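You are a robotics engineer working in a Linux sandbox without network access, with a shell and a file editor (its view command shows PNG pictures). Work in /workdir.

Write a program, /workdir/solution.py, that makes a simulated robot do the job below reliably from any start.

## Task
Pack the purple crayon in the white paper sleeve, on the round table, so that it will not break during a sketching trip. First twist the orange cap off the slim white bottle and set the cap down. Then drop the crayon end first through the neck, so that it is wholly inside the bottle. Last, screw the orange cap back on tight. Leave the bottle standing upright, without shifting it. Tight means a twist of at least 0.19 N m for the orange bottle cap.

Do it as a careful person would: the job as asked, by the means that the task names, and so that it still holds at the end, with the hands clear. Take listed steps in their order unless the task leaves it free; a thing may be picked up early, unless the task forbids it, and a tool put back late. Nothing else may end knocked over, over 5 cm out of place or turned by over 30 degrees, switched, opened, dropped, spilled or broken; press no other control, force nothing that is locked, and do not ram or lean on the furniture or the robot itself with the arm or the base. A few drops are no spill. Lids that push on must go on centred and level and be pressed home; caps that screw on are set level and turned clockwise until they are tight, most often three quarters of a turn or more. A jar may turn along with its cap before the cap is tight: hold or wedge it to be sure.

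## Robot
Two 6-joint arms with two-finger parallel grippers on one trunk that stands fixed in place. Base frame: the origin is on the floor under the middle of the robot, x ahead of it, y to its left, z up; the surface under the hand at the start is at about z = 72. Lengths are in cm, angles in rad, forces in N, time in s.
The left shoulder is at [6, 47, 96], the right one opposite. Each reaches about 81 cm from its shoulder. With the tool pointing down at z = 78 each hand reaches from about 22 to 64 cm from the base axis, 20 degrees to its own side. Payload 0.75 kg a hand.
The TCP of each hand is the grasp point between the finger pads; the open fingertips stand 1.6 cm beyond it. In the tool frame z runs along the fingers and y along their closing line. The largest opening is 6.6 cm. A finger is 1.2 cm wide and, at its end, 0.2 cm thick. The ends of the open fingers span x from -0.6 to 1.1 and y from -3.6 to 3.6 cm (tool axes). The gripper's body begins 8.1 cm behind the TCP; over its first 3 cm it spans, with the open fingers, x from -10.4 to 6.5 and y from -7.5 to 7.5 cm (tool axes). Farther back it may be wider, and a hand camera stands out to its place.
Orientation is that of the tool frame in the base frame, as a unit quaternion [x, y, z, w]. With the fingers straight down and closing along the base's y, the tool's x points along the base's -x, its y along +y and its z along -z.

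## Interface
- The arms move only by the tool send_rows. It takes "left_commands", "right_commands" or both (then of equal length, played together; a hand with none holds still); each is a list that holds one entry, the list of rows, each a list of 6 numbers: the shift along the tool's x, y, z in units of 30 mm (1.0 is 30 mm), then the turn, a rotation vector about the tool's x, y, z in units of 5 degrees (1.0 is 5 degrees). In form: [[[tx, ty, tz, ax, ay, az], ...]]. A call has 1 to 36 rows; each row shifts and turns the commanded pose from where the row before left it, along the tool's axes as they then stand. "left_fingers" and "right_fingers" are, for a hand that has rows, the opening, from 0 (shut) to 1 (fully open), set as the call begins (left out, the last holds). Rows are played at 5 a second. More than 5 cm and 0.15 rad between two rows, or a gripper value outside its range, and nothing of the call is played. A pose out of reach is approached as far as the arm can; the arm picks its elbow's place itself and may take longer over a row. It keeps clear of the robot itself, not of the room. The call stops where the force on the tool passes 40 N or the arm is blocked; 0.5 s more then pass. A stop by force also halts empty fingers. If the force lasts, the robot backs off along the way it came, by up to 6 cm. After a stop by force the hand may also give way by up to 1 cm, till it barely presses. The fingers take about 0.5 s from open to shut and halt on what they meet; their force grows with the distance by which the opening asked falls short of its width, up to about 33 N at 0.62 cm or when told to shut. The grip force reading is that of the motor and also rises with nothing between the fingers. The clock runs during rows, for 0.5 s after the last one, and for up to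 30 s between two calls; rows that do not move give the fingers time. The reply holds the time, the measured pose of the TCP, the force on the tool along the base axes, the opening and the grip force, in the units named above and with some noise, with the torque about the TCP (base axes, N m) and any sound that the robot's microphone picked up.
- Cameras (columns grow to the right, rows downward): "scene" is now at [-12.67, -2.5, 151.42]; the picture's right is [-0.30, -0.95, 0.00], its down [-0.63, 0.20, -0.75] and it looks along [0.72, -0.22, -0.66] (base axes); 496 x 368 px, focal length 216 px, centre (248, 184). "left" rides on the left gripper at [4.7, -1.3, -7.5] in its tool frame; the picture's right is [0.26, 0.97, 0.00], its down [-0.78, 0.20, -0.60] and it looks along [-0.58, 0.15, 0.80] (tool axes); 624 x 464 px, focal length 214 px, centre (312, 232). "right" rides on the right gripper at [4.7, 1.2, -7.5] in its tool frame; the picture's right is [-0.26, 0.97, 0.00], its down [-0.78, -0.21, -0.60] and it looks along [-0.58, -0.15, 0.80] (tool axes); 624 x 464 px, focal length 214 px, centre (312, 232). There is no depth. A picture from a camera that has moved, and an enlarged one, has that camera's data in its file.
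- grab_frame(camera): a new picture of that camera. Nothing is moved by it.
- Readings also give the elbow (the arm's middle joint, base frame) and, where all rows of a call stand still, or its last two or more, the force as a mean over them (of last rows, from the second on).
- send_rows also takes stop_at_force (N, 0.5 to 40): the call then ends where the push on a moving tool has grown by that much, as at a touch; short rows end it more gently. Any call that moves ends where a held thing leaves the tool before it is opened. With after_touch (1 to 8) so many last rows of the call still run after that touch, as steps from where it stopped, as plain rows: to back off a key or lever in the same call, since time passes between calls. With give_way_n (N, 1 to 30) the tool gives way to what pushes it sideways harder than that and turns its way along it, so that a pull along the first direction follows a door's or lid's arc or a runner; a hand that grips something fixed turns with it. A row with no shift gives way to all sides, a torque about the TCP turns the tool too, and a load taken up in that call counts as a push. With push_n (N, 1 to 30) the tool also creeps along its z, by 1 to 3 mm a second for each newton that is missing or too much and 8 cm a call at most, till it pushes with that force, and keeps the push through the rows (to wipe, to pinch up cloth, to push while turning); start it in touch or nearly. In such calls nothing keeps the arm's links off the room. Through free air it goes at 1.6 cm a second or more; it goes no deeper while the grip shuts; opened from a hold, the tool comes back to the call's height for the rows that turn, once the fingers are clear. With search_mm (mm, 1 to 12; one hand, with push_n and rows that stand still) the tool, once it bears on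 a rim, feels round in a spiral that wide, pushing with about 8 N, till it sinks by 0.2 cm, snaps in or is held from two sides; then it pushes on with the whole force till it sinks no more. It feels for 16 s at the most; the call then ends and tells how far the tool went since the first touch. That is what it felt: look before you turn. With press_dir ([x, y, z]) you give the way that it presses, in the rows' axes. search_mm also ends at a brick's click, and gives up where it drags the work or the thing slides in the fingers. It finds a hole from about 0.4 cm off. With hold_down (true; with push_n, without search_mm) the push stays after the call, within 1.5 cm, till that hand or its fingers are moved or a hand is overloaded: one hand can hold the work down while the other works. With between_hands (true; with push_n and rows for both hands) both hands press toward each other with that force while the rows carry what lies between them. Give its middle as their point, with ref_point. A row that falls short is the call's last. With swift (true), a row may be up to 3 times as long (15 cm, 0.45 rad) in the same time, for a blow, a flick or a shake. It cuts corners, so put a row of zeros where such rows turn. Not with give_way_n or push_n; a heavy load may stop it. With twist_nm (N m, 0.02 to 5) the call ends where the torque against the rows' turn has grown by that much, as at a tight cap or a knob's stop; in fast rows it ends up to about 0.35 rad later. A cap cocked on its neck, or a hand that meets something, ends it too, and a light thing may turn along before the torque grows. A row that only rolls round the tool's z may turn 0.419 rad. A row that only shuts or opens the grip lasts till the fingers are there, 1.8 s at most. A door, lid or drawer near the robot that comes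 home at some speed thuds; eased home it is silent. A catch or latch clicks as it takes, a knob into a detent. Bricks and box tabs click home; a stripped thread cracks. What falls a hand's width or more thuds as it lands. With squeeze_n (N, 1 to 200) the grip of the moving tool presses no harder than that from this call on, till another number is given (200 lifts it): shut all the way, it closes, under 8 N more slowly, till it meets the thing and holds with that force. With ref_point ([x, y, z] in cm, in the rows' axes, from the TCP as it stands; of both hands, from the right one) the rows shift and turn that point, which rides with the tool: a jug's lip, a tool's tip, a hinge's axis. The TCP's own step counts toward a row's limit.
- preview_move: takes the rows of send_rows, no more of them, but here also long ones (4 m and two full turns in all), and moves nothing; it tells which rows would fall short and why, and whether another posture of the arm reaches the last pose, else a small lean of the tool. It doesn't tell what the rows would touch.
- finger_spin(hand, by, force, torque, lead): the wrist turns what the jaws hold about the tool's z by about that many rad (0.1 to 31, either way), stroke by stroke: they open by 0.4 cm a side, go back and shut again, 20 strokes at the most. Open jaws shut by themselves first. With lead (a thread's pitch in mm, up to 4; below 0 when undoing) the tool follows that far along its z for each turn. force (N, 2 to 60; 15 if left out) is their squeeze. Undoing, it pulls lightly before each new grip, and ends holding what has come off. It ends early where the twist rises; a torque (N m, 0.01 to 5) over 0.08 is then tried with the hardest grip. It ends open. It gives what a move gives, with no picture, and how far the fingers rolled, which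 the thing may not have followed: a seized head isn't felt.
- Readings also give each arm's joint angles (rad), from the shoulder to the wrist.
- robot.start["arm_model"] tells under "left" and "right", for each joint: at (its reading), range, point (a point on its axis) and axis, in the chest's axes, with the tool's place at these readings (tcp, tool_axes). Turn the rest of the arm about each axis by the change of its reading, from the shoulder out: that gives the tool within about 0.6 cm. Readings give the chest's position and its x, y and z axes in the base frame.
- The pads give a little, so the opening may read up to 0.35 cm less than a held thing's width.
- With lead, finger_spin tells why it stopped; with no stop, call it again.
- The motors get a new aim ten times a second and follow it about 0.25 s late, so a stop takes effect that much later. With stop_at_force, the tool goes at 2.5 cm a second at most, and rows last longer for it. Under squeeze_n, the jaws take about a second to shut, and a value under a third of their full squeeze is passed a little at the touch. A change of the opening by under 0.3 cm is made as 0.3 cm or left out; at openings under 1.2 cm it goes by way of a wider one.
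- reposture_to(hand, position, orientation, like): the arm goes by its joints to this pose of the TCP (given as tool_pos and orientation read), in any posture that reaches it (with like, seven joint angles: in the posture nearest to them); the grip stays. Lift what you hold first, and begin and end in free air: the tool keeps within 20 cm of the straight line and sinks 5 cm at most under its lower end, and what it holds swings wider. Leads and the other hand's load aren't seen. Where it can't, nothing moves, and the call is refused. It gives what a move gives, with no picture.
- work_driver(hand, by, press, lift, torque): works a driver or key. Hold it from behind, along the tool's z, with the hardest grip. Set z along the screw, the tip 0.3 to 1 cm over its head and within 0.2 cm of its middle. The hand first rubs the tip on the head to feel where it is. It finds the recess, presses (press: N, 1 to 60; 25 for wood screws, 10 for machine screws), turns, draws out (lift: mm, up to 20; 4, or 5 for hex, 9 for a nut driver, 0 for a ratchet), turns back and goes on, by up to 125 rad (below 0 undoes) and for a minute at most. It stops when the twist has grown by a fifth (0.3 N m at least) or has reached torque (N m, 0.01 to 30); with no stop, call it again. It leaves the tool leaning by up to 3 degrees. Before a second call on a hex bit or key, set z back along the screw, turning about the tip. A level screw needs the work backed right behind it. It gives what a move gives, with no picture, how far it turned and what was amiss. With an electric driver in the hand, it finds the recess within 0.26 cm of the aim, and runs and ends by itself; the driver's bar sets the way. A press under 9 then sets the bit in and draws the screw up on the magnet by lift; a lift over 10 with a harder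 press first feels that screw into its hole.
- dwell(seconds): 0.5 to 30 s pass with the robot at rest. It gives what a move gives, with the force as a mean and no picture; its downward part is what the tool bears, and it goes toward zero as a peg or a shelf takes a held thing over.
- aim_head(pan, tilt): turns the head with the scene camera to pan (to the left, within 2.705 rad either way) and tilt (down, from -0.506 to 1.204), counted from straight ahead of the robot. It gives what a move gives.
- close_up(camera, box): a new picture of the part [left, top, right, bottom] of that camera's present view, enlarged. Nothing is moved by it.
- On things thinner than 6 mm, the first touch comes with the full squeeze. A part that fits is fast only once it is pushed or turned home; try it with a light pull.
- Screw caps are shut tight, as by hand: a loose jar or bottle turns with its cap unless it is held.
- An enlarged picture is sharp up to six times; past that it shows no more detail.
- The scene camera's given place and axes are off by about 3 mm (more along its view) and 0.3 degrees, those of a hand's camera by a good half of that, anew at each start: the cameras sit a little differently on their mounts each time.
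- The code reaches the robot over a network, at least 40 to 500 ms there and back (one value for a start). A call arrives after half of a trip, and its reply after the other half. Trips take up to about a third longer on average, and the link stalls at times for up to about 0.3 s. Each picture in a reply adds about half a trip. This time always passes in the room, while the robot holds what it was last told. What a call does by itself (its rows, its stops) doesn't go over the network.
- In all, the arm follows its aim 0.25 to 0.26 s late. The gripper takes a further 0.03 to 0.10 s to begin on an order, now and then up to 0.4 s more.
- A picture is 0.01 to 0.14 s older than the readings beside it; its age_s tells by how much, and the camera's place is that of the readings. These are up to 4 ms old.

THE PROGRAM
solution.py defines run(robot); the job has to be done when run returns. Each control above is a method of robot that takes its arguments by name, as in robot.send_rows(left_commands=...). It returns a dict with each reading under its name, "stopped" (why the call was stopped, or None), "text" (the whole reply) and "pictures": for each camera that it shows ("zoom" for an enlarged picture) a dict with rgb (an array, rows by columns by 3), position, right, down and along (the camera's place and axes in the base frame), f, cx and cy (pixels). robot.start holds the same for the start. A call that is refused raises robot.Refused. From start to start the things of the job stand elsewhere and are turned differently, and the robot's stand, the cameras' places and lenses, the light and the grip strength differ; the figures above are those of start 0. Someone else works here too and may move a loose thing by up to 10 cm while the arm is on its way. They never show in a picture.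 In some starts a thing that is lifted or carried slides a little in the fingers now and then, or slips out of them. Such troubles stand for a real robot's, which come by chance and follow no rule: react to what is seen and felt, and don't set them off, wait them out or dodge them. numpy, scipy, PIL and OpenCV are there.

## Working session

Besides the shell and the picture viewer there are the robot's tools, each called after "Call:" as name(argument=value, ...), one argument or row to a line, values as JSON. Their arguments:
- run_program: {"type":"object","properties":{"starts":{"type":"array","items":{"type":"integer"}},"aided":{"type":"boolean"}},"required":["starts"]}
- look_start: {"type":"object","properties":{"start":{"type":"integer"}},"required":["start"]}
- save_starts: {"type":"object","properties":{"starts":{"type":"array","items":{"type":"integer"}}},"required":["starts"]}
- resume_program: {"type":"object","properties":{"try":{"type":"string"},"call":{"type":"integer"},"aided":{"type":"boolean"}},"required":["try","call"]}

Start 0 reads:
time_s: 0.0
left_tool_pos: [28.47, 5.68, 109.26]
left_orientation: [0.0, 1.0, 0.005, -0.003]
left_contact_force: [-0.3, 0.4, 0.5]
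left_moment: [-0.01, 0.0, 0.01]
left_grip_width: 6.6
left_grip_force: 0.1
left_joint angles: [1.072, 0.461, 0.0, 0.805, 0.0, 1.888, 1.072]
left_elbow: [14.9, 30.6, 120.2]
right_tool_pos: [29.13, -20.21, 113.72]
right_orientation: [-0.001, 1.0, -0.003, -0.003]
right_contact_force: [0.5, -0.7, 0.1]
right_moment: [-0.04, 0.03, -0.01]
right_grip_width: 6.6
right_grip_force: 0.0
right_joint angles: [0.859, 0.021, 0.0, 1.286, 0.002, 1.841, 0.857]
right_elbow: [10.31, -42.01, 125.9]
chest position: [-0.0, -0.0, 96.0]
chest axes: [[1.0, 0.0, 0.0], [0.0, 1.0, 0.0], [0.0, 0.0, 1.0]]
head pan, tilt: [-0.302, 0.723]
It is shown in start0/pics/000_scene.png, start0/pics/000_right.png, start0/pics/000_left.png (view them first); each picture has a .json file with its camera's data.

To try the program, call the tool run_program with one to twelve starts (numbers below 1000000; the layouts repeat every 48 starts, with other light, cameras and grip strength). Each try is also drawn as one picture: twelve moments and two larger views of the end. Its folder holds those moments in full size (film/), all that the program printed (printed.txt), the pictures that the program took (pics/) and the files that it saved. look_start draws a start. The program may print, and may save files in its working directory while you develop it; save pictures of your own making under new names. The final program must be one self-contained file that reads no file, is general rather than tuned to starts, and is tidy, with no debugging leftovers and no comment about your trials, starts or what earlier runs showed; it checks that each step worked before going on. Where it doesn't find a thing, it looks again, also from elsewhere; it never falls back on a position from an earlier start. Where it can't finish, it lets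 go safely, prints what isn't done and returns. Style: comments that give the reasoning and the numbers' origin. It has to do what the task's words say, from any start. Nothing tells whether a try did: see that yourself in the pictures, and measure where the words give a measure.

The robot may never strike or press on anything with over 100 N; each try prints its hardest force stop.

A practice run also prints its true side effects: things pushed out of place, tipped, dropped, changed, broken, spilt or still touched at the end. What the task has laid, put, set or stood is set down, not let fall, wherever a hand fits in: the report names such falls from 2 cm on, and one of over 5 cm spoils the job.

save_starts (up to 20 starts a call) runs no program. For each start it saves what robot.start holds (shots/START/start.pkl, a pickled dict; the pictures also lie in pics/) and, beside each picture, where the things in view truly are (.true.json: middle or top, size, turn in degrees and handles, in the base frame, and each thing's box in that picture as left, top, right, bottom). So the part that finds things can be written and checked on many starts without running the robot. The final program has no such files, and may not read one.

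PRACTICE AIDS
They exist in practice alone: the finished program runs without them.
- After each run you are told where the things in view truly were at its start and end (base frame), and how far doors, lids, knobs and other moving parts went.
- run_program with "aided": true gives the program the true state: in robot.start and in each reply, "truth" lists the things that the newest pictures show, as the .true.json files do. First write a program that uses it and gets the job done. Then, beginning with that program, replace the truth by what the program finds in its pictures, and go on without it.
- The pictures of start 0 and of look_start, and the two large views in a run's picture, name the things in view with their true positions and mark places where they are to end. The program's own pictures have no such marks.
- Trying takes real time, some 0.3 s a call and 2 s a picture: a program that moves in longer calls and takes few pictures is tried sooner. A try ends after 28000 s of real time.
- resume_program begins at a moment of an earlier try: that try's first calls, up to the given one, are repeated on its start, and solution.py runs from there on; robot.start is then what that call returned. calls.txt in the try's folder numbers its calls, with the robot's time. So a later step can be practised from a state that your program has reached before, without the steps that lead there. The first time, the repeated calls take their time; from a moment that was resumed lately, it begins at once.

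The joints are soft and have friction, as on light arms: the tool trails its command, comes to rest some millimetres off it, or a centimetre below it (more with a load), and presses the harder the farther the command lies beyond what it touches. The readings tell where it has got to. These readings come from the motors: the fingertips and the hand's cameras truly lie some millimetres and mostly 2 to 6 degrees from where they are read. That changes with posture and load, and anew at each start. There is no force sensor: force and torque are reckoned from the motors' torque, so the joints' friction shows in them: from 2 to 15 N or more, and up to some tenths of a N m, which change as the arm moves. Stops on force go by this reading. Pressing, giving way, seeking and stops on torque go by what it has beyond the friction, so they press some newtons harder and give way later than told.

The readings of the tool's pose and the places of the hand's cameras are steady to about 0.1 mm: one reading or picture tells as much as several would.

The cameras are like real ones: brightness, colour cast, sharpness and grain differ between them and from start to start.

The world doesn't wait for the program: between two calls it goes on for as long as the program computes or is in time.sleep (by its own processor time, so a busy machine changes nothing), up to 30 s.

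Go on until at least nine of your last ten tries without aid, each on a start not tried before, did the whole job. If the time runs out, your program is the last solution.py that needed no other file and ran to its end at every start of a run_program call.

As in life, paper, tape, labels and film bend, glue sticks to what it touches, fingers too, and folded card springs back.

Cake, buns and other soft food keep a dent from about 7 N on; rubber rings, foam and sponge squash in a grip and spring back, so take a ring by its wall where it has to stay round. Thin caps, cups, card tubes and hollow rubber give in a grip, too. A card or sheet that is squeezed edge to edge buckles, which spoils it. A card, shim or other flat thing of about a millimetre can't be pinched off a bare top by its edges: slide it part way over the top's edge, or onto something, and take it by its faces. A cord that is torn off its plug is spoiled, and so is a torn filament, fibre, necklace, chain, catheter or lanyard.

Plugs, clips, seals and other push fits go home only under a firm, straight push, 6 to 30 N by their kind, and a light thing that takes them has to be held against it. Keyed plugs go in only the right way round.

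```bash
cd /workdir; ls -laR . | head -50; cat start0/pics/*.json; nproc; free -g; python3 -V; pip list 2>/dev/null
```

```text
.:
total 16
drwxr-xr-x  4 agent agent 4096 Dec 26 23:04 .
drwxr-xr-x 22 root  root  4096 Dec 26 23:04 ..
drwxr-xr-x  2 agent agent 4096 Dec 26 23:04 pics
drwxr-xr-x  3 agent agent 4096 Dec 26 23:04 start0

./pics:
total 8
drwxr-xr-x 2 agent agent 4096 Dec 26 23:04 .
drwxr-xr-x 4 agent agent 4096 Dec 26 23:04 ..

./start0:
total 12
drwxr-xr-x 3 agent agent 4096 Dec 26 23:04 .
drwxr-xr-x 4 agent agent 4096 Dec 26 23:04 ..
drwxr-xr-x 2 agent agent 4096 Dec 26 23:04 pics

./start0/pics:
total 1280
drwxr-xr-x 2 agent agent   4096 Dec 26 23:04 .
drwxr-xr-x 3 agent agent   4096 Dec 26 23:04 ..
-rw-r--r-- 1 agent agent    195 Jan  1  1970 000_left.json
-rw-r--r-- 1 agent agent 471021 Jan  1  1970 000_left.png
-rw-r--r-- 1 agent agent    199 Jan  1  1970 000_right.json
-rw-r--r-- 1 agent agent 464617 Jan  1  1970 000_right.png
-rw-r--r-- 1 agent agent    196 Jan  1  1970 000_scene.json
-rw-r--r-- 1 agent agent 348784 Jan  1  1970 000_scene.png
{"position": [23.79, 4.28, 116.85], "right": [-0.2561, 0.9665, 0.0117], "down": [0.7796, 0.1994, 0.5937], "along": [0.5716, 0.1612, -0.8046], "f": 213.6, "cx": 312.0, "cy": 232.0, "age_s": 0.017}{"position": [24.41, -18.85, 121.22], "right": [0.2534, 0.9673, -0.0067], "down": [0.7793, -0.1999, 0.5938], "along": [0.5732, -0.1556, -0.8045], "f": 213.6, "cx": 312.0, "cy": 232.0, "age_s": 0.017}{"position": [-12.67, -2.5, 151.42], "right": [-0.2974, -0.9547, 0.0], "down": [-0.6318, 0.1968, -0.7498], "along": [0.7158, -0.223, -0.6617], "f": 215.7, "cx": 248.0, "cy": 184.0, "age_s": 0.047}2
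               total        used        free      shared  buff/cache   available
Mem:               3           0           3           0           0           3
Swap:              0           0           0
Python 3.13.15
```

View /workdir/start0/pics/000_scene.png

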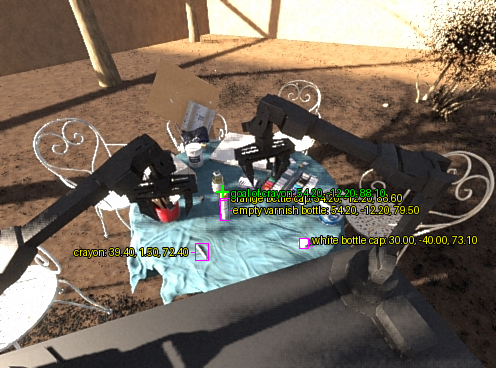

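View /workdir/start0/pics/000_right.png

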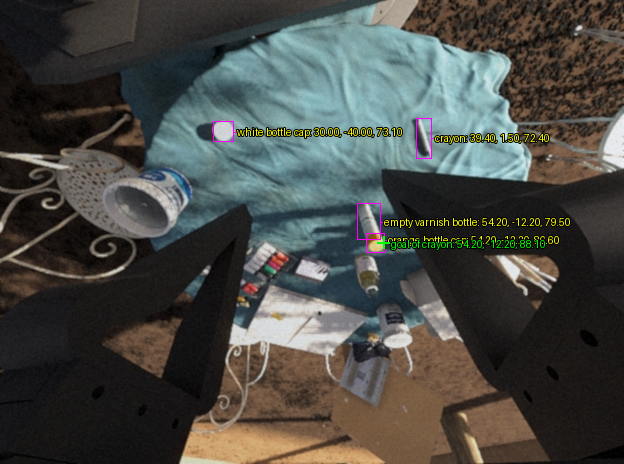

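View /workdir/start0/pics/000_left.png

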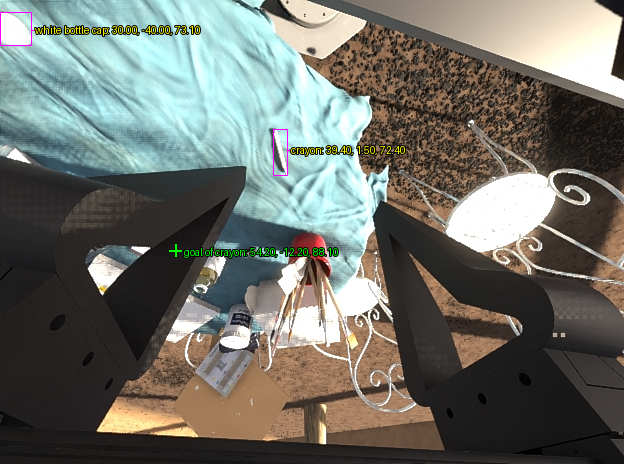

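Call:
save_starts(
  starts=[0,1,2,3,4,5,6,7,8,9,10,11,12,13,14,15,16,17,18,19],
)

```text
shots/0: start.pkl, pics/000_scene.true.json, pics/000_right.true.json, pics/000_left.true.json
shots/1: start.pkl, pics/000_scene.true.json, pics/000_right.true.json, pics/000_left.true.json
shots/2: start.pkl, pics/000_scene.true.json, pics/000_right.true.json, pics/000_left.true.json
shots/3: start.pkl, pics/000_scene.true.json, pics/000_right.true.json, pics/000_left.true.json
shots/4: start.pkl, pics/000_scene.true.json, pics/000_right.true.json, pics/000_left.true.json
shots/5: start.pkl, pics/000_scene.true.json, pics/000_right.true.json, pics/000_left.true.json
shots/6: start.pkl, pics/000_scene.true.json, pics/000_right.true.json, pics/000_left.true.json
shots/7: start.pkl, pics/000_scene.true.json, pics/000_right.true.json, pics/000_left.true.json
shots/8: start.pkl, pics/000_scene.true.json, pics/000_right.true.json, pics/000_left.true.json
shots/9: start.pkl, pics/000_scene.true.json, pics/000_right.true.json, pics/000_left.true.json
shots/10: start.pkl, pics/000_scene.true.json, pics/000_right.true.json, pics/000_left.true.json
shots/11: start.pkl, pics/000_scene.true.json, pics/000_right.true.json, pics/000_left.true.json
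shots/12: start.pkl, pics/000_scene.true.json, pics/000_right.true.json, pics/000_left.true.json
shots/13: start.pkl, pics/000_scene.true.json, pics/000_right.true.json, pics/000_left.true.json
shots/14: start.pkl, pics/000_scene.true.json, pics/000_right.true.json, pics/000_left.true.json
shots/15: start.pkl, pics/000_scene.true.json, pics/000_right.true.json, pics/000_left.true.json
shots/16: start.pkl, pics/000_scene.true.json, pics/000_right.true.json, pics/000_left.true.json
shots/17: start.pkl, pics/000_scene.true.json, pics/000_right.true.json, pics/000_left.true.json
shots/18: start.pkl, pics/000_scene.true.json, pics/000_right.true.json, pics/000_left.true.json
shots/19: start.pkl, pics/000_scene.true.json, pics/000_right.true.json, pics/000_left.true.json
```

```bash
cd /workdir; ls -R shots | head -40; cat shots/0/pics/*.true.json; python3 -c "
import pickle
s=pickle.load(open('shots/0/start.pkl','rb'))
for k,v in s.items():
    if k!='pictures': print(k,repr(v))
for k,v in s['pictures'].items(): print(k,{a:(b if a!='rgb' else b.shape) for a,b in v.items()})
import numpy, scipy, cv2, PIL
print(numpy.__version__, scipy.__version__, cv2.__version__, PIL.__version__)
"
```

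```text
shots:
0
1
10
11
12
13
14
15
16
17
18
19
2
3
4
5
6
7
8
9

shots/0:
pics
start.pkl

shots/0/pics:
000_left.json
000_left.png
000_left.true.json
000_right.json
000_right.png
000_right.true.json
000_scene.json
000_scene.png
000_scene.true.json

shots/1:
pics
start.pkl
{"time_s": 0.0, "things": [{"name": "empty varnish bottle", "centre": [54.2, -12.2, 79.5], "size": [3.0, 3.0, 15.0], "yaw": -52.0, "tilt": 0, "foot_top_z": [72.0, 87.0]}, {"name": "crayon", "centre": [39.4, 1.5, 72.4], "size": [9.2, 0.8, 0.8], "yaw": 23.0, "tilt": 0, "foot_top_z": [72.0, 72.8], "box": [273, 129, 287, 175]}, {"name": "orange bottle cap", "centre": [54.2, -12.2, 86.6], "size": [3.1, 3.1, 2.4], "yaw": -52.0, "tilt": 0, "foot_top_z": [85.4, 87.8]}, {"name": "white bottle cap", "centre": [30.0, -40.0, 73.1], "size": [3.4, 3.4, 2.2], "yaw": -135.0, "tilt": 0, "foot_top_z": [72.0, 74.2], "box": [0, 12, 31, 45]}]}{"time_s": 0.0, "things": [{"name": "empty varnish bottle", "centre": [54.2, -12.2, 79.5], "size": [3.0, 3.0, 15.0], "yaw": -52.0, "tilt": 0, "foot_top_z": [72.0, 87.0], "box": [357, 203, 380, 239]}, {"name": "crayon", "centre": [39.4, 1.5, 72.4], "size": [9.2, 0.8, 0.8], "yaw": 23.0, "tilt": 0, "foot_top_z": [72.0, 72.8], "box": [416, 118, 431, 158]}, {"name": "orange bottle cap", "centre": [54.2, -12.2, 86.6], "size": [3.1, 3.1, 2.4], "yaw": -52.0, "tilt": 0, "foot_top_z": [85.4, 87.8], "box": [366, 233, 384, 252]}, {"name": "white bottle cap", "centre": [30.0, -40.0, 73.1], "size": [3.4, 3.4, 2.2], "yaw": -135.0, "tilt": 0, "foot_top_z": [72.0, 74.2], "box": [213, 121, 233, 141]}]}{"time_s": 0.0, "things": [{"name": "empty varnish bottle", "centre": [54.2, -12.2, 79.5], "size": [3.0, 3.0, 15.0], "yaw": -52.0, "tilt": 0, "foot_top_z": [72.0, 87.0], "box": [220, 198, 229, 220]}, {"name":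 "crayon", "centre": [39.4, 1.5, 72.4], "size": [9.2, 0.8, 0.8], "yaw": 23.0, "tilt": 0, "foot_top_z": [72.0, 72.8], "box": [195, 243, 208, 260]}, {"name": "orange bottle cap", "centre": [54.2, -12.2, 86.6], "size": [3.1, 3.1, 2.4], "yaw": -52.0, "tilt": 0, "foot_top_z": [85.4, 87.8], "box": [219, 191, 227, 200]}, {"name": "white bottle cap", "centre": [30.0, -40.0, 73.1], "size": [3.4, 3.4, 2.2], "yaw": -135.0, "tilt": 0, "foot_top_z": [72.0, 74.2], "box": [299, 238, 308, 248]}]}stopped None
text 'time_s: 0.0\nleft_tool_pos: [28.47, 5.68, 109.26]\nleft_orientation: [0.0, 1.0, 0.005, -0.003]\nleft_contact_force: [-0.3, 0.4, 0.5]\nleft_moment: [-0.01, 0.0, 0.01]\nleft_grip_width: 6.6\nleft_grip_force: 0.1\nleft_joint angles: [1.072, 0.461, 0.0, 0.805, 0.0, 1.888, 1.072]\nleft_elbow: [14.9, 30.6, 120.2]\nright_tool_pos: [29.13, -20.21, 113.72]\nright_orientation: [-0.001, 1.0, -0.003, -0.003]\nright_contact_force: [0.5, -0.7, 0.1]\nright_moment: [-0.04, 0.03, -0.01]\nright_grip_width: 6.6\nright_grip_force: 0.0\nright_joint angles: [0.859, 0.021, 0.0, 1.286, 0.002, 1.841, 0.857]\nright_elbow: [10.31, -42.01, 125.9]\nchest position: [-0.0, -0.0, 96.0]\nchest axes: [[1.0, 0.0, 0.0], [0.0, 1.0, 0.0], [0.0, 0.0, 1.0]]\nhead pan, tilt: [-0.302, 0.723]'
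time_s 0.0
left_tool_pos [28.47, 5.68, 109.26]
left_orientation [0.0, 1.0, 0.005, -0.003]
left_contact_force [-0.3, 0.4, 0.5]
left_moment [-0.01, 0.0, 0.01]
left_grip_width 6.6
left_grip_force 0.1
left_joint angles [1.072, 0.461, 0.0, 0.805, 0.0, 1.888, 1.072]
left_elbow [14.9, 30.6, 120.2]
right_tool_pos [29.13, -20.21, 113.72]
right_orientation [-0.001, 1.0, -0.003, -0.003]
right_contact_force [0.5, -0.7, 0.1]
right_moment [-0.04, 0.03, -0.01]
right_grip_width 6.6
right_grip_force 0.0
right_joint angles [0.859, 0.021, 0.0, 1.286, 0.002, 1.841, 0.857]
right_elbow [10.31, -42.01, 125.9]
chest position [-0.0, -0.0, 96.0]
chest axes [[1.0, 0.0, 0.0], [0.0, 1.0, 0.0], [0.0, 0.0, 1.0]]
head pan, tilt [-0.302, 0.723]
arm_model {'left': {'at': [1.0725, 0.46112, 0.0, 0.80477, 0.00087, 1.88845, 1.07146], 'range': [[-3.05433, 3.05433], [-1.81514, 1.22173], [0.0, 0.0], [0.03491, 3.10669], [-3.05433, 3.05433], [-1.8326, 2.19911], [-3.05433, 3.05433]], 'point': [[6.0, 47.0, -4.81], [6.0, 47.0, 0.0], [6.0, 47.0, 0.0], [14.93, 30.59, 24.22], [24.05, 13.83, 30.22], [28.61, 5.45, 33.22], [28.54, 5.57, 22.75]], 'axis': [[0.0, 0.0, -1.0], [0.8784, 0.478, 0.0], [0.0, 0.0, 0.0], [0.8784, 0.478, 0.0], [-0.4559, 0.8379, -0.3002], [0.8785, 0.4777, -0.0008], [0.0068, -0.0108, 0.9999]], 'slides': [False, False, False, False, False, False, False], 'tcp': [28.48, 5.67, 13.25], 'tool_axes': [[-1.0, 0.0005, 0.006], [0.0005, 0.9999, 0.0108], [-0.006, 0.0108, -0.9999]]}, 'right': {'at': [0.8587, 0.02077, 0.0, 1.28631, 0.00105, 1.84185, 0.85626], 'range': [[-3.05433, 3.05433], [-1.81514, 1.22173], [0.0, 0.0], [0.03491, 3.10669], [-3.05433, 3.05433], [-1.8326, 2.19911], [-3.05433, 3.05433]], 'point': [[6.0, -47.0, -4.8], [6.0, -47.0, 0.0], [6.0, -47.0, 0.0], [10.3, -42.02, 29.87], [22.91, -27.4, 35.08],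 [29.22, -20.1, 37.69], [29.16, -20.15, 27.22]], 'axis': [[0.0, 0.0, 1.0], [-0.757, 0.6534, 0.0], [0.0, 0.0, 0.0], [-0.757, 0.6534, 0.0], [0.6308, 0.7308, 0.2607], [-0.7572, 0.6532, 0.0011], [-0.0056, -0.0048, -1.0]], 'slides': [False, False, False, False, False, False, False], 'tcp': [29.12, -20.19, 17.72], 'tool_axes': [[-1.0, -0.0019, 0.0048], [-0.0019, 1.0, -0.0048], [-0.0048, -0.0048, -1.0]]}}
scene {'position': array([-12.67,  -2.5 , 151.42]), 'right': array([-0.2974, -0.9547,  0.    ]), 'down': array([-0.6318,  0.1968, -0.7498]), 'along': array([ 0.7158, -0.223 , -0.6617]), 'f': 215.7, 'cx': 248.0, 'cy': 184.0, 'age_s': 0.047, 'rgb': (368, 496, 3)}
right {'position': array([ 24.41, -18.85, 121.22]), 'right': array([ 0.2534,  0.9673, -0.0067]), 'down': array([ 0.7793, -0.1999,  0.5938]), 'along': array([ 0.5732, -0.1556, -0.8045]), 'f': 213.6, 'cx': 312.0, 'cy': 232.0, 'age_s': 0.017, 'rgb': (464, 624, 3)}
left {'position': array([ 23.79,   4.28, 116.85]), 'right': array([-0.2561,  0.9665,  0.0117]), 'down': array([0.7796, 0.1994, 0.5937]), 'along': array([ 0.5716,  0.1612, -0.8046]), 'f': 213.6, 'cx': 312.0, 'cy': 232.0, 'age_s': 0.017, 'rgb': (464, 624, 3)}
2.3.5 1.16.1 4.12.0 12.3.0
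```

```bash
cd /workdir; cat > lay.py <<'E'
import json,pickle,sys,glob,os
import numpy as np
for s in sorted(int(d) for d in os.listdir('shots')):
    th={}
    for c in ('scene','left','right'):
        for t in json.load(open(f'shots/{s}/pics/000_{c}.true.json'))['things']:
            th.setdefault(t['name'],t); 
    st=pickle.load(open(f'shots/{s}/start.pkl','rb'))
    print(s,' | '.join(f"{n[:12]} {t['centre']} {t['size']} y{t['yaw']}" for n,t in th.items()))
    print('     L',st['left_tool_pos'],'R',st['right_tool_pos'],st['head pan, tilt'],st['chest position'],st['pictures']['scene']['position'],st['pictures']['scene']['f'],st['pictures']['left']['f'],st['pictures']['right']['f'])
E
python3 lay.py
python3 -c "
import pickle,cv2,numpy as np
ims=[pickle.load(open(f'shots/{s}/start.pkl','rb'))['pictures']['scene']['rgb'] for s in range(12)]
m=np.vstack([np.hstack(ims[i*3:i*3+3]) for i in range(4)])
cv2.imwrite('m.png',m[:,:,::-1])
"
```

```text
0 empty varnis [54.2, -12.2, 79.5] [3.0, 3.0, 15.0] y-52.0 | crayon [39.4, 1.5, 72.4] [9.2, 0.8, 0.8] y23.0 | orange bottl [54.2, -12.2, 86.6] [3.1, 3.1, 2.4] y-52.0 | white bottle [30.0, -40.0, 73.1] [3.4, 3.4, 2.2] y-135.0
     L [28.47, 5.68, 109.26] R [29.13, -20.21, 113.72] [-0.302, 0.723] [-0.0, -0.0, 96.0] [-12.67  -2.5  151.42] 215.7 213.6 213.6
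1 empty varnis [38.5, -16.3, 79.5] [3.0, 3.0, 15.0] y172.0 | crayon [53.0, -12.5, 72.4] [9.2, 0.8, 0.8] y-70.0 | orange bottl [38.5, -16.3, 86.6] [3.1, 3.1, 2.4] y172.0 | white bottle [33.5, -43.6, 73.1] [3.4, 3.4, 2.2] y-135.0 | water tub [43.3, -62.5, 78.2] [12.7, 12.4, 12.4] y-153.0 | narrow white [65.7, 7.6, 79.2] [2.8, 0.9, 16.5] y-157.0 | paint tube [58.1, -52.1, 72.7] [2.3, 1.7, 9.4] y130.0
     L [29.02, 0.85, 105.42] R [35.5, -36.24, 107.95] [-0.421, 0.944] [-0.0, -0.0, 95.99] [-14.03  -2.98 149.67] 223.1 213.6 213.6
2 empty varnis [41.4, -22.6, 79.5] [3.0, 3.0, 15.0] y176.0 | crayon [36.6, 10.5, 72.4] [9.2, 0.8, 0.8] y81.0 | orange bottl [41.4, -22.6, 86.6] [3.1, 3.1, 2.4] y176.0 | white bottle [30.0, -40.0, 73.1] [3.4, 3.4, 2.2] y-135.0 | water tub [39.8, -59.0, 78.2] [12.7, 12.4, 12.4] y-153.0 | narrow white [62.2, 11.1, 79.2] [2.8, 0.9, 16.5] y-157.0 | paint tube [54.6, -48.5, 72.7] [2.3, 1.7, 9.4] y130.0 | black round  [67.0, 8.5, 84.4] [1.0, 1.0, 25.6] y-153.0
     L [28.99, 1.52, 105.39] R [38.38, -32.93, 110.75] [-0.08, 1.019] [0.02, -0.01, 95.99] [-13.88  -0.55 149.14] 200.7 213.6 213.6
3 empty varnis [58.6, -25.4, 79.5] [3.0, 3.0, 15.0] y-101.0 | crayon [49.1, 6.8, 72.4] [9.2, 0.8, 0.8] y-151.0 | orange bottl [58.6, -25.4, 86.6] [3.1, 3.1, 2.4] y-101.0 | white bottle [33.5, -43.6, 73.1] [3.4, 3.4, 2.2] y-135.0 | water tub [43.3, -62.5, 78.2] [12.7, 12.4, 12.4] y-153.0
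     L [28.45, 5.74, 105.52] R [36.91, -33.21, 110.41] [0.119, 0.808] [-0.0, 0.01, 96.0] [-12.72   0.95 150.72] 252.9 213.6 213.6
4 empty varnis [38.8, -19.6, 79.5] [3.0, 3.0, 15.0] y82.0 | crayon [40.7, 4.8, 72.4] [9.2, 0.8, 0.8] y-97.0 | orange bottl [38.8, -19.6, 86.6] [3.1, 3.1, 2.4] y82.0 | narrow white [62.2, 4.0, 79.2] [2.8, 0.9, 16.5] y-157.0 | wide orange  [65.4, 11.1, 83.9] [2.7, 1.2, 29.6] y-107.0 | black round  [67.0, 1.4, 84.4] [1.0, 1.0, 25.6] y-153.0 | capped round [68.4, 2.9, 85.7] [1.1, 1.1, 27.9] y-147.0 | wide white p [65.2, 4.1, 79.3] [4.5, 0.9, 16.0] y-138.0 | fine round p [67.3, 2.5, 83.2] [0.6, 0.6, 22.0] y-130.0 | dark flat pa [66.9, 9.7, 83.5] [1.3, 1.0, 27.4] y-115.0 | brown round  [67.7, 2.9, 82.8] [0.8, 0.8, 23.6] y-130.0 | small dark f [66.5, 8.9, 81.7] [0.7, 0.7, 22.1] y-114.0
     L [29.05, 0.93, 105.42] R [28.75, -30.43, 115.86] [0.052, 0.766] [-0.01, -0.0, 95.99] [-12.49   0.43 151.07] 236.6 213.6 213.6
5 empty varnis [36.3, -7.4, 79.5] [3.0, 3.0, 15.0] y33.0 | crayon [49.4, 8.6, 72.4] [9.2, 0.8, 0.8] y-103.0 | orange bottl [36.3, -7.4, 86.6] [3.1, 3.1, 2.4] y33.0 | white bottle [30.0, -40.0, 73.1] [3.4, 3.4, 2.2] y-135.0 | narrow white [62.2, 11.1, 79.2] [2.8, 0.9, 16.5] y-157.0 | wide orange  [65.4, 18.1, 83.9] [2.7, 1.2, 29.6] y-107.0
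     L [27.62, 8.75, 105.58] R [32.26, -14.62, 105.6] [0.01, 0.805] [-0.0, -0.01, 96.01] [-1.2670e+01  9.0000e-02  1.5074e+02] 198.2 213.6 213.6
6 empty varnis [55.2, -7.2, 79.5] [3.0, 3.0, 15.0] y153.0 | crayon [52.0, -0.9, 72.4] [9.2, 0.8, 0.8] y68.0 | orange bottl [55.2, -7.2, 86.6] [3.1, 3.1, 2.4] y153.0 | white bottle [30.0, -40.0, 73.1] [3.4, 3.4, 2.2] y-135.0
     L [27.05, 10.58, 109.39] R [31.19, -16.84, 109.2] [-0.229, 0.867] [-0.0, 0.01, 96.0] [-13.18  -1.76 150.25] 252.3 213.6 213.6
7 empty varnis [53.1, -13.8, 79.5] [3.0, 3.0, 15.0] y-75.0 | crayon [42.0, -12.4, 72.4] [9.2, 0.8, 0.8] y-130.0 | orange bottl [53.1, -13.8, 86.6] [3.1, 3.1, 2.4] y-75.0 | white bottle [26.4, -43.6, 73.1] [3.4, 3.4, 2.2] y-135.0 | narrow white [58.6, 7.6, 79.2] [2.8, 0.9, 16.5] y-157.0 | black round  [63.5, 4.9, 84.4] [1.0, 1.0, 25.6] y-153.0 | capped round [64.9, 6.4, 85.7] [1.1, 1.1, 27.9] y-147.0 | wide orange  [61.9, 14.6, 83.9] [2.7, 1.2, 29.6] y-107.0 | wide white p [61.6, 7.6, 79.3] [4.5, 0.9, 16.0] y-138.0 | fine round p [63.8, 6.0, 83.2] [0.6, 0.6, 22.0] y-130.0 | brown round  [64.2, 6.4, 82.8] [0.8, 0.8, 23.6] y-130.0 | dark flat pa [63.4, 13.2, 83.5] [1.3, 1.0, 27.4] y-115.0 | small dark f [62.9, 12.4, 81.7] [0.7, 0.7, 22.1] y-114.0 | orange round [65.0, 8.5, 84.0] [1.0, 1.0, 24.4] y-142.0 | medium flat  [63.7, 11.4, 82.1] [1.5, 1.0, 26.0] y-99.0 | red brush po [59.7, 9.0, 77.0] [11.1, 11.1, 10.0] y-135.0
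     L [28.83, 3.24, 105.41] R [33.86, -24.57, 105.65] [-0.309, 0.789] [0.0, 0.0, 95.99] [-12.97  -2.47 150.88] 196.3 213.6 213.6
8 empty varnis [53.5, -15.4, 79.5] [3.0, 3.0, 15.0] y75.0 | crayon [45.2, 15.4, 72.4] [9.2, 0.8, 0.8] y-115.0 | orange bottl [53.5, -15.4, 86.6] [3.1, 3.1, 2.4] y75.0 | white bottle [30.0, -40.0, 73.1] [3.4, 3.4, 2.2] y-135.0 | narrow white [62.2, 11.1, 79.2] [2.8, 0.9, 16.5] y-157.0
     L [28.28, 6.54, 107.78] R [35.56, -22.05, 105.73] [-0.202, 0.838] [0.01, -0.01, 96.02] [-12.98  -1.59 150.49] 225.4 213.6 213.6
9 empty varnis [39.0, -15.7, 79.5] [3.0, 3.0, 15.0] y86.0 | crayon [31.5, 7.2, 72.4] [9.2, 0.8, 0.8] y-150.0 | orange bottl [39.0, -15.7, 86.6] [3.1, 3.1, 2.4] y86.0 | narrow white [62.2, 11.1, 79.2] [2.8, 0.9, 16.5] y-157.0 | black round  [67.0, 8.5, 84.4] [1.0, 1.0, 25.6] y-153.0 | capped round [68.4, 10.0, 85.7] [1.1, 1.1, 27.9] y-147.0
     L [28.89, 2.09, 105.51] R [27.33, -22.56, 115.14] [0.093, 0.801] [-0.02, -0.01, 96.0] [-12.68   0.74 150.78] 235.4 213.6 213.6
10 empty varnis [36.7, -15.6, 79.5] [3.0, 3.0, 15.0] y69.0 | crayon [49.6, 2.8, 72.4] [9.2, 0.8, 0.8] y-30.0 | orange bottl [36.7, -15.6, 86.6] [3.1, 3.1, 2.4] y69.0 | white bottle [30.0, -47.1, 73.1] [3.4, 3.4, 2.2] y-135.0 | narrow white [62.2, 4.0, 79.2] [2.8, 0.9, 16.5] y-157.0 | wide orange  [65.4, 11.1, 83.9] [2.7, 1.2, 29.6] y-107.0 | black round  [67.0, 1.4, 84.4] [1.0, 1.0, 25.6] y-153.0 | capped round [68.4, 2.9, 85.7] [1.1, 1.1, 27.9] y-147.0 | wide white p [65.2, 4.1, 79.3] [4.5, 0.9, 16.0] y-138.0 | dark flat pa [66.9, 9.7, 83.5] [1.3, 1.0, 27.4] y-115.0 | fine round p [67.3, 2.5, 83.2] [0.6, 0.6, 22.0] y-130.0 | small dark f [66.5, 8.9, 81.7] [0.7, 0.7, 22.1] y-114.0 | brown round  [67.7, 2.9, 82.8] [0.8, 0.8, 23.6] y-130.0 | medium flat  [67.2, 7.9, 82.1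] [1.5, 1.0, 26.0] y-99.0
     L [28.82, 3.49, 105.49] R [33.57, -29.71, 107.96] [-0.391, 0.712] [0.0, -0.0, 96.0] [-12.89  -3.21 151.52] 220.2 213.6 213.6
11 empty varnis [42.6, -4.4, 79.5] [3.0, 3.0, 15.0] y-156.0 | crayon [41.4, 9.0, 72.4] [9.2, 0.8, 0.8] y-36.0 | orange bottl [42.6, -4.4, 86.6] [3.1, 3.1, 2.4] y-156.0 | narrow white [62.2, 11.1, 79.2] [2.8, 0.9, 16.5] y-157.0 | wide orange  [65.4, 18.1, 83.9] [2.7, 1.2, 29.6] y-107.0 | white bottle [30.0, -40.0, 73.1] [3.4, 3.4, 2.2] y-135.0 | dark flat pa [66.9, 16.8, 83.5] [1.3, 1.0, 27.4] y-115.0 | black round  [67.0, 8.5, 84.4] [1.0, 1.0, 25.6] y-153.0 | capped round [68.4, 10.0, 85.7] [1.1, 1.1, 27.9] y-147.0 | wide white p [65.2, 11.2, 79.3] [4.5, 0.9, 16.0] y-138.0 | small dark f [66.5, 16.0, 81.7] [0.7, 0.7, 22.1] y-114.0 | fine round p [67.3, 9.6, 83.2] [0.6, 0.6, 22.0] y-130.0 | medium flat  [67.2, 14.9, 82.1] [1.5, 1.0, 26.0] y-99.0 | brown round  [67.7, 9.9, 82.8] [0.8, 0.8, 23.6] y-130.0 | orange round [68.5, 12.0, 84.0] [1.0, 1.0, 24.4] y-142.0 | red brush po [63.2, 12.6, 77.0] [11.1, 11.1, 10.0] y-135.0
     L [32.39, 14.35, 105.57] R [32.58, -13.8, 105.59] [0.105, 0.789] [0.0, -0.01, 96.0] [-12.64   0.85 150.87] 257.5 213.6 213.6
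12 empty varnis [37.6, -6.2, 79.5] [3.0, 3.0, 15.0] y-153.0 | crayon [51.1, -4.6, 72.4] [9.2, 0.8, 0.8] y-75.0 | orange bottl [37.6, -6.2, 86.6] [3.1, 3.1, 2.4] y-153.0 | white bottle [30.0, -40.0, 73.1] [3.4, 3.4, 2.2] y-135.0
     L [28.17, 6.91, 109.56] R [30.44, -18.15, 109.36] [-0.449, 0.815] [0.01, -0.0, 96.01] [-13.5   -3.47 150.67] 198.5 213.6 213.6
13 empty varnis [41.5, -10.8, 79.5] [3.0, 3.0, 15.0] y-142.0 | crayon [48.8, 3.0, 72.4] [9.2, 0.8, 0.8] y-17.0 | orange bottl [41.5, -10.8, 86.6] [3.1, 3.1, 2.4] y-142.0
     L [28.55, 5.32, 108.81] R [28.19, -21.51, 114.62] [-0.251, 0.787] [0.01, 0.02, 95.99] [-12.83  -2.02 150.89] 223.2 213.6 213.6
14 empty varnis [46.6, -23.1, 79.5] [3.0, 3.0, 15.0] y-177.0 | crayon [42.9, -9.3, 72.4] [9.2, 0.8, 0.8] y-17.0 | orange bottl [46.6, -23.1, 86.6] [3.1, 3.1, 2.4] y-177.0 | white bottle [30.0, -40.0, 73.1] [3.4, 3.4, 2.2] y-135.0 | water tub [39.7, -59.0, 78.2] [12.7, 12.4, 12.4] y-153.0 | paint tube [54.6, -48.5, 72.7] [2.3, 1.7, 9.4] y130.0 | tube cap [58.2, -45.5, 73.1] [1.4, 1.4, 1.2] y130.0
     L [39.62, 46.97, 107.61] R [34.43, -37.85, 107.97] [-0.454, 0.686] [0.0, -0.01, 96.0] [-13.01  -3.75 151.74] 185.7 213.6 213.6
15 empty varnis [43.6, 7.9, 79.5] [3.0, 3.0, 15.0] y-22.0 | crayon [35.6, 19.9, 72.4] [9.2, 0.8, 0.8] y107.0 | orange bottl [43.6, 7.9, 86.6] [3.1, 3.1, 2.4] y-22.0 | capped round [46.3, 50.4, 85.7] [1.1, 1.1, 27.9] y-102.0 | black round  [46.4, 48.4, 84.4] [1.0, 1.0, 25.6] y-108.0 | narrow white [41.1, 46.8, 79.2] [2.8, 0.9, 16.5] y-112.0 | fine round p [45.8, 49.3, 83.2] [0.6, 0.6, 22.0] y-85.0 | brown round  [45.8, 49.9, 82.8] [0.8, 0.8, 23.6] y-85.0 | wide white p [43.2, 49.0, 79.3] [4.5, 0.9, 16.0] y-93.0 | orange round [44.9, 52.0, 84.0] [1.0, 1.0, 24.4] y-97.0 | wide orange  [38.4, 54.1, 83.9]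 [2.7, 1.2, 29.6] y-62.0 | dark flat pa [40.5, 54.2, 83.5] [1.3, 1.0, 27.4] y-70.0 | medium flat  [41.9, 53.1, 82.1] [1.5, 1.0, 26.0] y-54.0 | small dark f [40.7, 53.3, 81.7] [0.7, 0.7, 22.1] y-69.0 | red brush po [40.8, 48.6, 77.0] [11.1, 11.1, 10.0] y-90.0 | white bottle [54.5, -12.1, 73.1] [3.4, 3.4, 2.2] y-90.0
     L [34.63, 23.53, 108.22] R [28.49, -5.49, 105.51] [0.091, 0.827] [-0.01, 0.01, 95.99] [-12.79   0.72 150.57] 250.4 213.6 213.6
16 empty varnis [47.0, -26.9, 79.5] [3.0, 3.0, 15.0] y22.0 | crayon [40.4, 5.2, 72.4] [9.2, 0.8, 0.8] y-135.0 | orange bottl [47.0, -26.9, 86.6] [3.1, 3.1, 2.4] y22.0 | tube cap [54.7, -49.0, 73.1] [1.4, 1.4, 1.2] y130.0 | paint tube [51.1, -52.1, 72.7] [2.3, 1.7, 9.4] y130.0 | white bottle [26.4, -43.6, 73.1] [3.4, 3.4, 2.2] y-135.0 | water tub [36.2, -62.5, 78.2] [12.7, 12.4, 12.4] y-153.0 | narrow white [58.6, 7.6, 79.2] [2.8, 0.9, 16.5] y-157.0
     L [29.02, 0.78, 105.47] R [42.78, -37.81, 105.73] [-0.005, 0.984] [0.01, -0.01, 96.0] [-1.3630e+01 -3.0000e-02  1.4939e+02] 212.0 213.6 213.6
17 empty varnis [44.5, -10.5, 79.5] [3.0, 3.0, 15.0] y-29.0 | crayon [32.9, -6.2, 72.4] [9.2, 0.8, 0.8] y-58.0 | orange bottl [44.5, -10.5, 86.6] [3.1, 3.1, 2.4] y-29.0 | narrow white [58.6, 7.6, 79.2] [2.8, 0.9, 16.5] y-157.0 | wide orange  [61.9, 14.6, 83.9] [2.7, 1.2, 29.6] y-107.0 | white bottle [26.4, -43.6, 73.1] [3.4, 3.4, 2.2] y-135.0 | black round  [63.5, 4.9, 84.4] [1.0, 1.0, 25.6] y-153.0 | capped round [64.9, 6.4, 85.7] [1.1, 1.1, 27.9] y-147.0 | dark flat pa [63.4, 13.2, 83.5] [1.3, 1.0, 27.4] y-115.0 | wide white p [61.6, 7.6, 79.3] [4.5, 0.9, 16.0] y-138.0 | fine round p [63.8, 6.0, 83.2] [0.6, 0.6, 22.0] y-130.0 | small dark f [62.9, 12.4, 81.7] [0.7, 0.7, 22.1] y-114.0 | medium flat  [63.7, 11.4, 82.1] [1.5, 1.0, 26.0] y-99.0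 | brown round  [64.2, 6.4, 82.8] [0.8, 0.8, 23.6] y-130.0 | orange round [65.0, 8.5, 84.0] [1.0, 1.0, 24.4] y-142.0 | red brush po [59.7, 9.0, 77.0] [11.1, 11.1, 10.0] y-135.0
     L [27.94, 7.65, 105.59] R [37.79, -32.44, 110.63] [-0.497, 1.025] [0.01, 0.0, 96.0] [-14.71  -3.25 149.11] 229.9 213.6 213.6
18 empty varnis [56.4, -24.7, 79.5] [3.0, 3.0, 15.0] y24.0 | crayon [50.2, 5.9, 72.4] [9.2, 0.8, 0.8] y136.0 | orange bottl [56.4, -24.7, 86.6] [3.1, 3.1, 2.4] y24.0
     L [28.85, 3.09, 105.36] R [26.98, -23.0, 114.53] [0.007, 0.709] [-0.0, 0.01, 95.99] [-1.2240e+01  6.0000e-02  1.5154e+02] 237.2 213.6 213.6
19 empty varnis [36.3, -16.0, 79.5] [3.0, 3.0, 15.0] y129.0 | crayon [45.2, 4.0, 72.4] [9.2, 0.8, 0.8] y-52.0 | orange bottl [36.3, -16.0, 86.6] [3.1, 3.1, 2.4] y129.0 | white bottle [33.5, -43.6, 73.1] [3.4, 3.4, 2.2] y-135.0 | narrow white [65.7, 7.6, 79.2] [2.8, 0.9, 16.5] y-157.0
     L [28.6, 5.03, 105.48] R [31.98, -26.97, 112.11] [-0.18, 0.738] [-0.01, 0.02, 96.01] [-12.49  -1.5  151.3 ] 250.7 213.6 213.6
```

View /workdir/m.png

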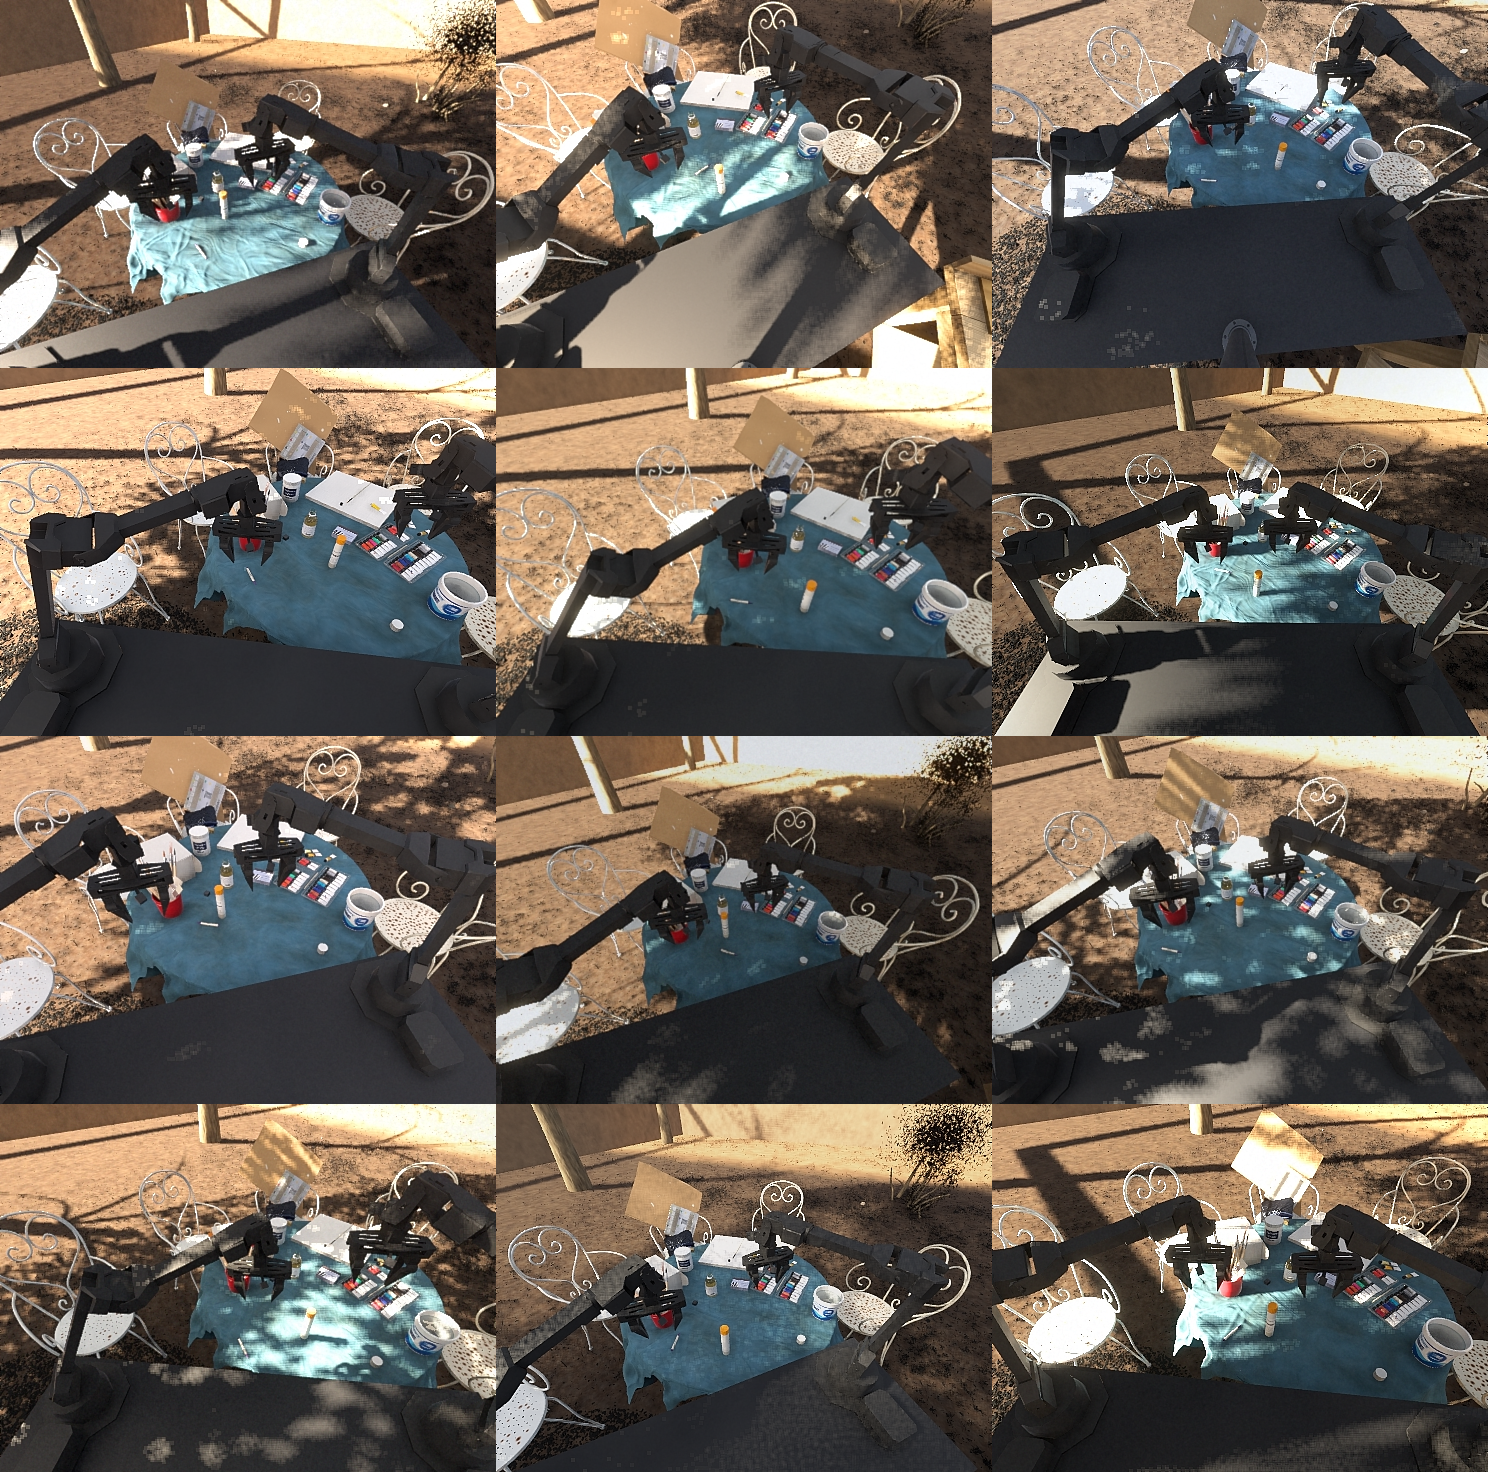

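Call:
save_starts(
  starts=[20,21,22,23,24,25,26,27,28,29,30,31,32,33],
)

```text
shots/20: start.pkl, pics/000_scene.true.json, pics/000_right.true.json, pics/000_left.true.json
shots/21: start.pkl, pics/000_scene.true.json, pics/000_right.true.json, pics/000_left.true.json
shots/22: start.pkl, pics/000_scene.true.json, pics/000_right.true.json, pics/000_left.true.json
shots/23: start.pkl, pics/000_scene.true.json, pics/000_right.true.json, pics/000_left.true.json
shots/24: start.pkl, pics/000_scene.true.json, pics/000_right.true.json, pics/000_left.true.json
shots/25: start.pkl, pics/000_scene.true.json, pics/000_right.true.json, pics/000_left.true.json
shots/26: start.pkl, pics/000_scene.true.json, pics/000_right.true.json, pics/000_left.true.json
shots/27: start.pkl, pics/000_scene.true.json, pics/000_right.true.json, pics/000_left.true.json
shots/28: start.pkl, pics/000_scene.true.json, pics/000_right.true.json, pics/000_left.true.json
shots/29: start.pkl, pics/000_scene.true.json, pics/000_right.true.json, pics/000_left.true.json
shots/30: start.pkl, pics/000_scene.true.json, pics/000_right.true.json, pics/000_left.true.json
shots/31: start.pkl, pics/000_scene.true.json, pics/000_right.true.json, pics/000_left.true.json
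shots/32: start.pkl, pics/000_scene.true.json, pics/000_right.true.json, pics/000_left.true.json
shots/33: start.pkl, pics/000_scene.true.json, pics/000_right.true.json, pics/000_left.true.json
```

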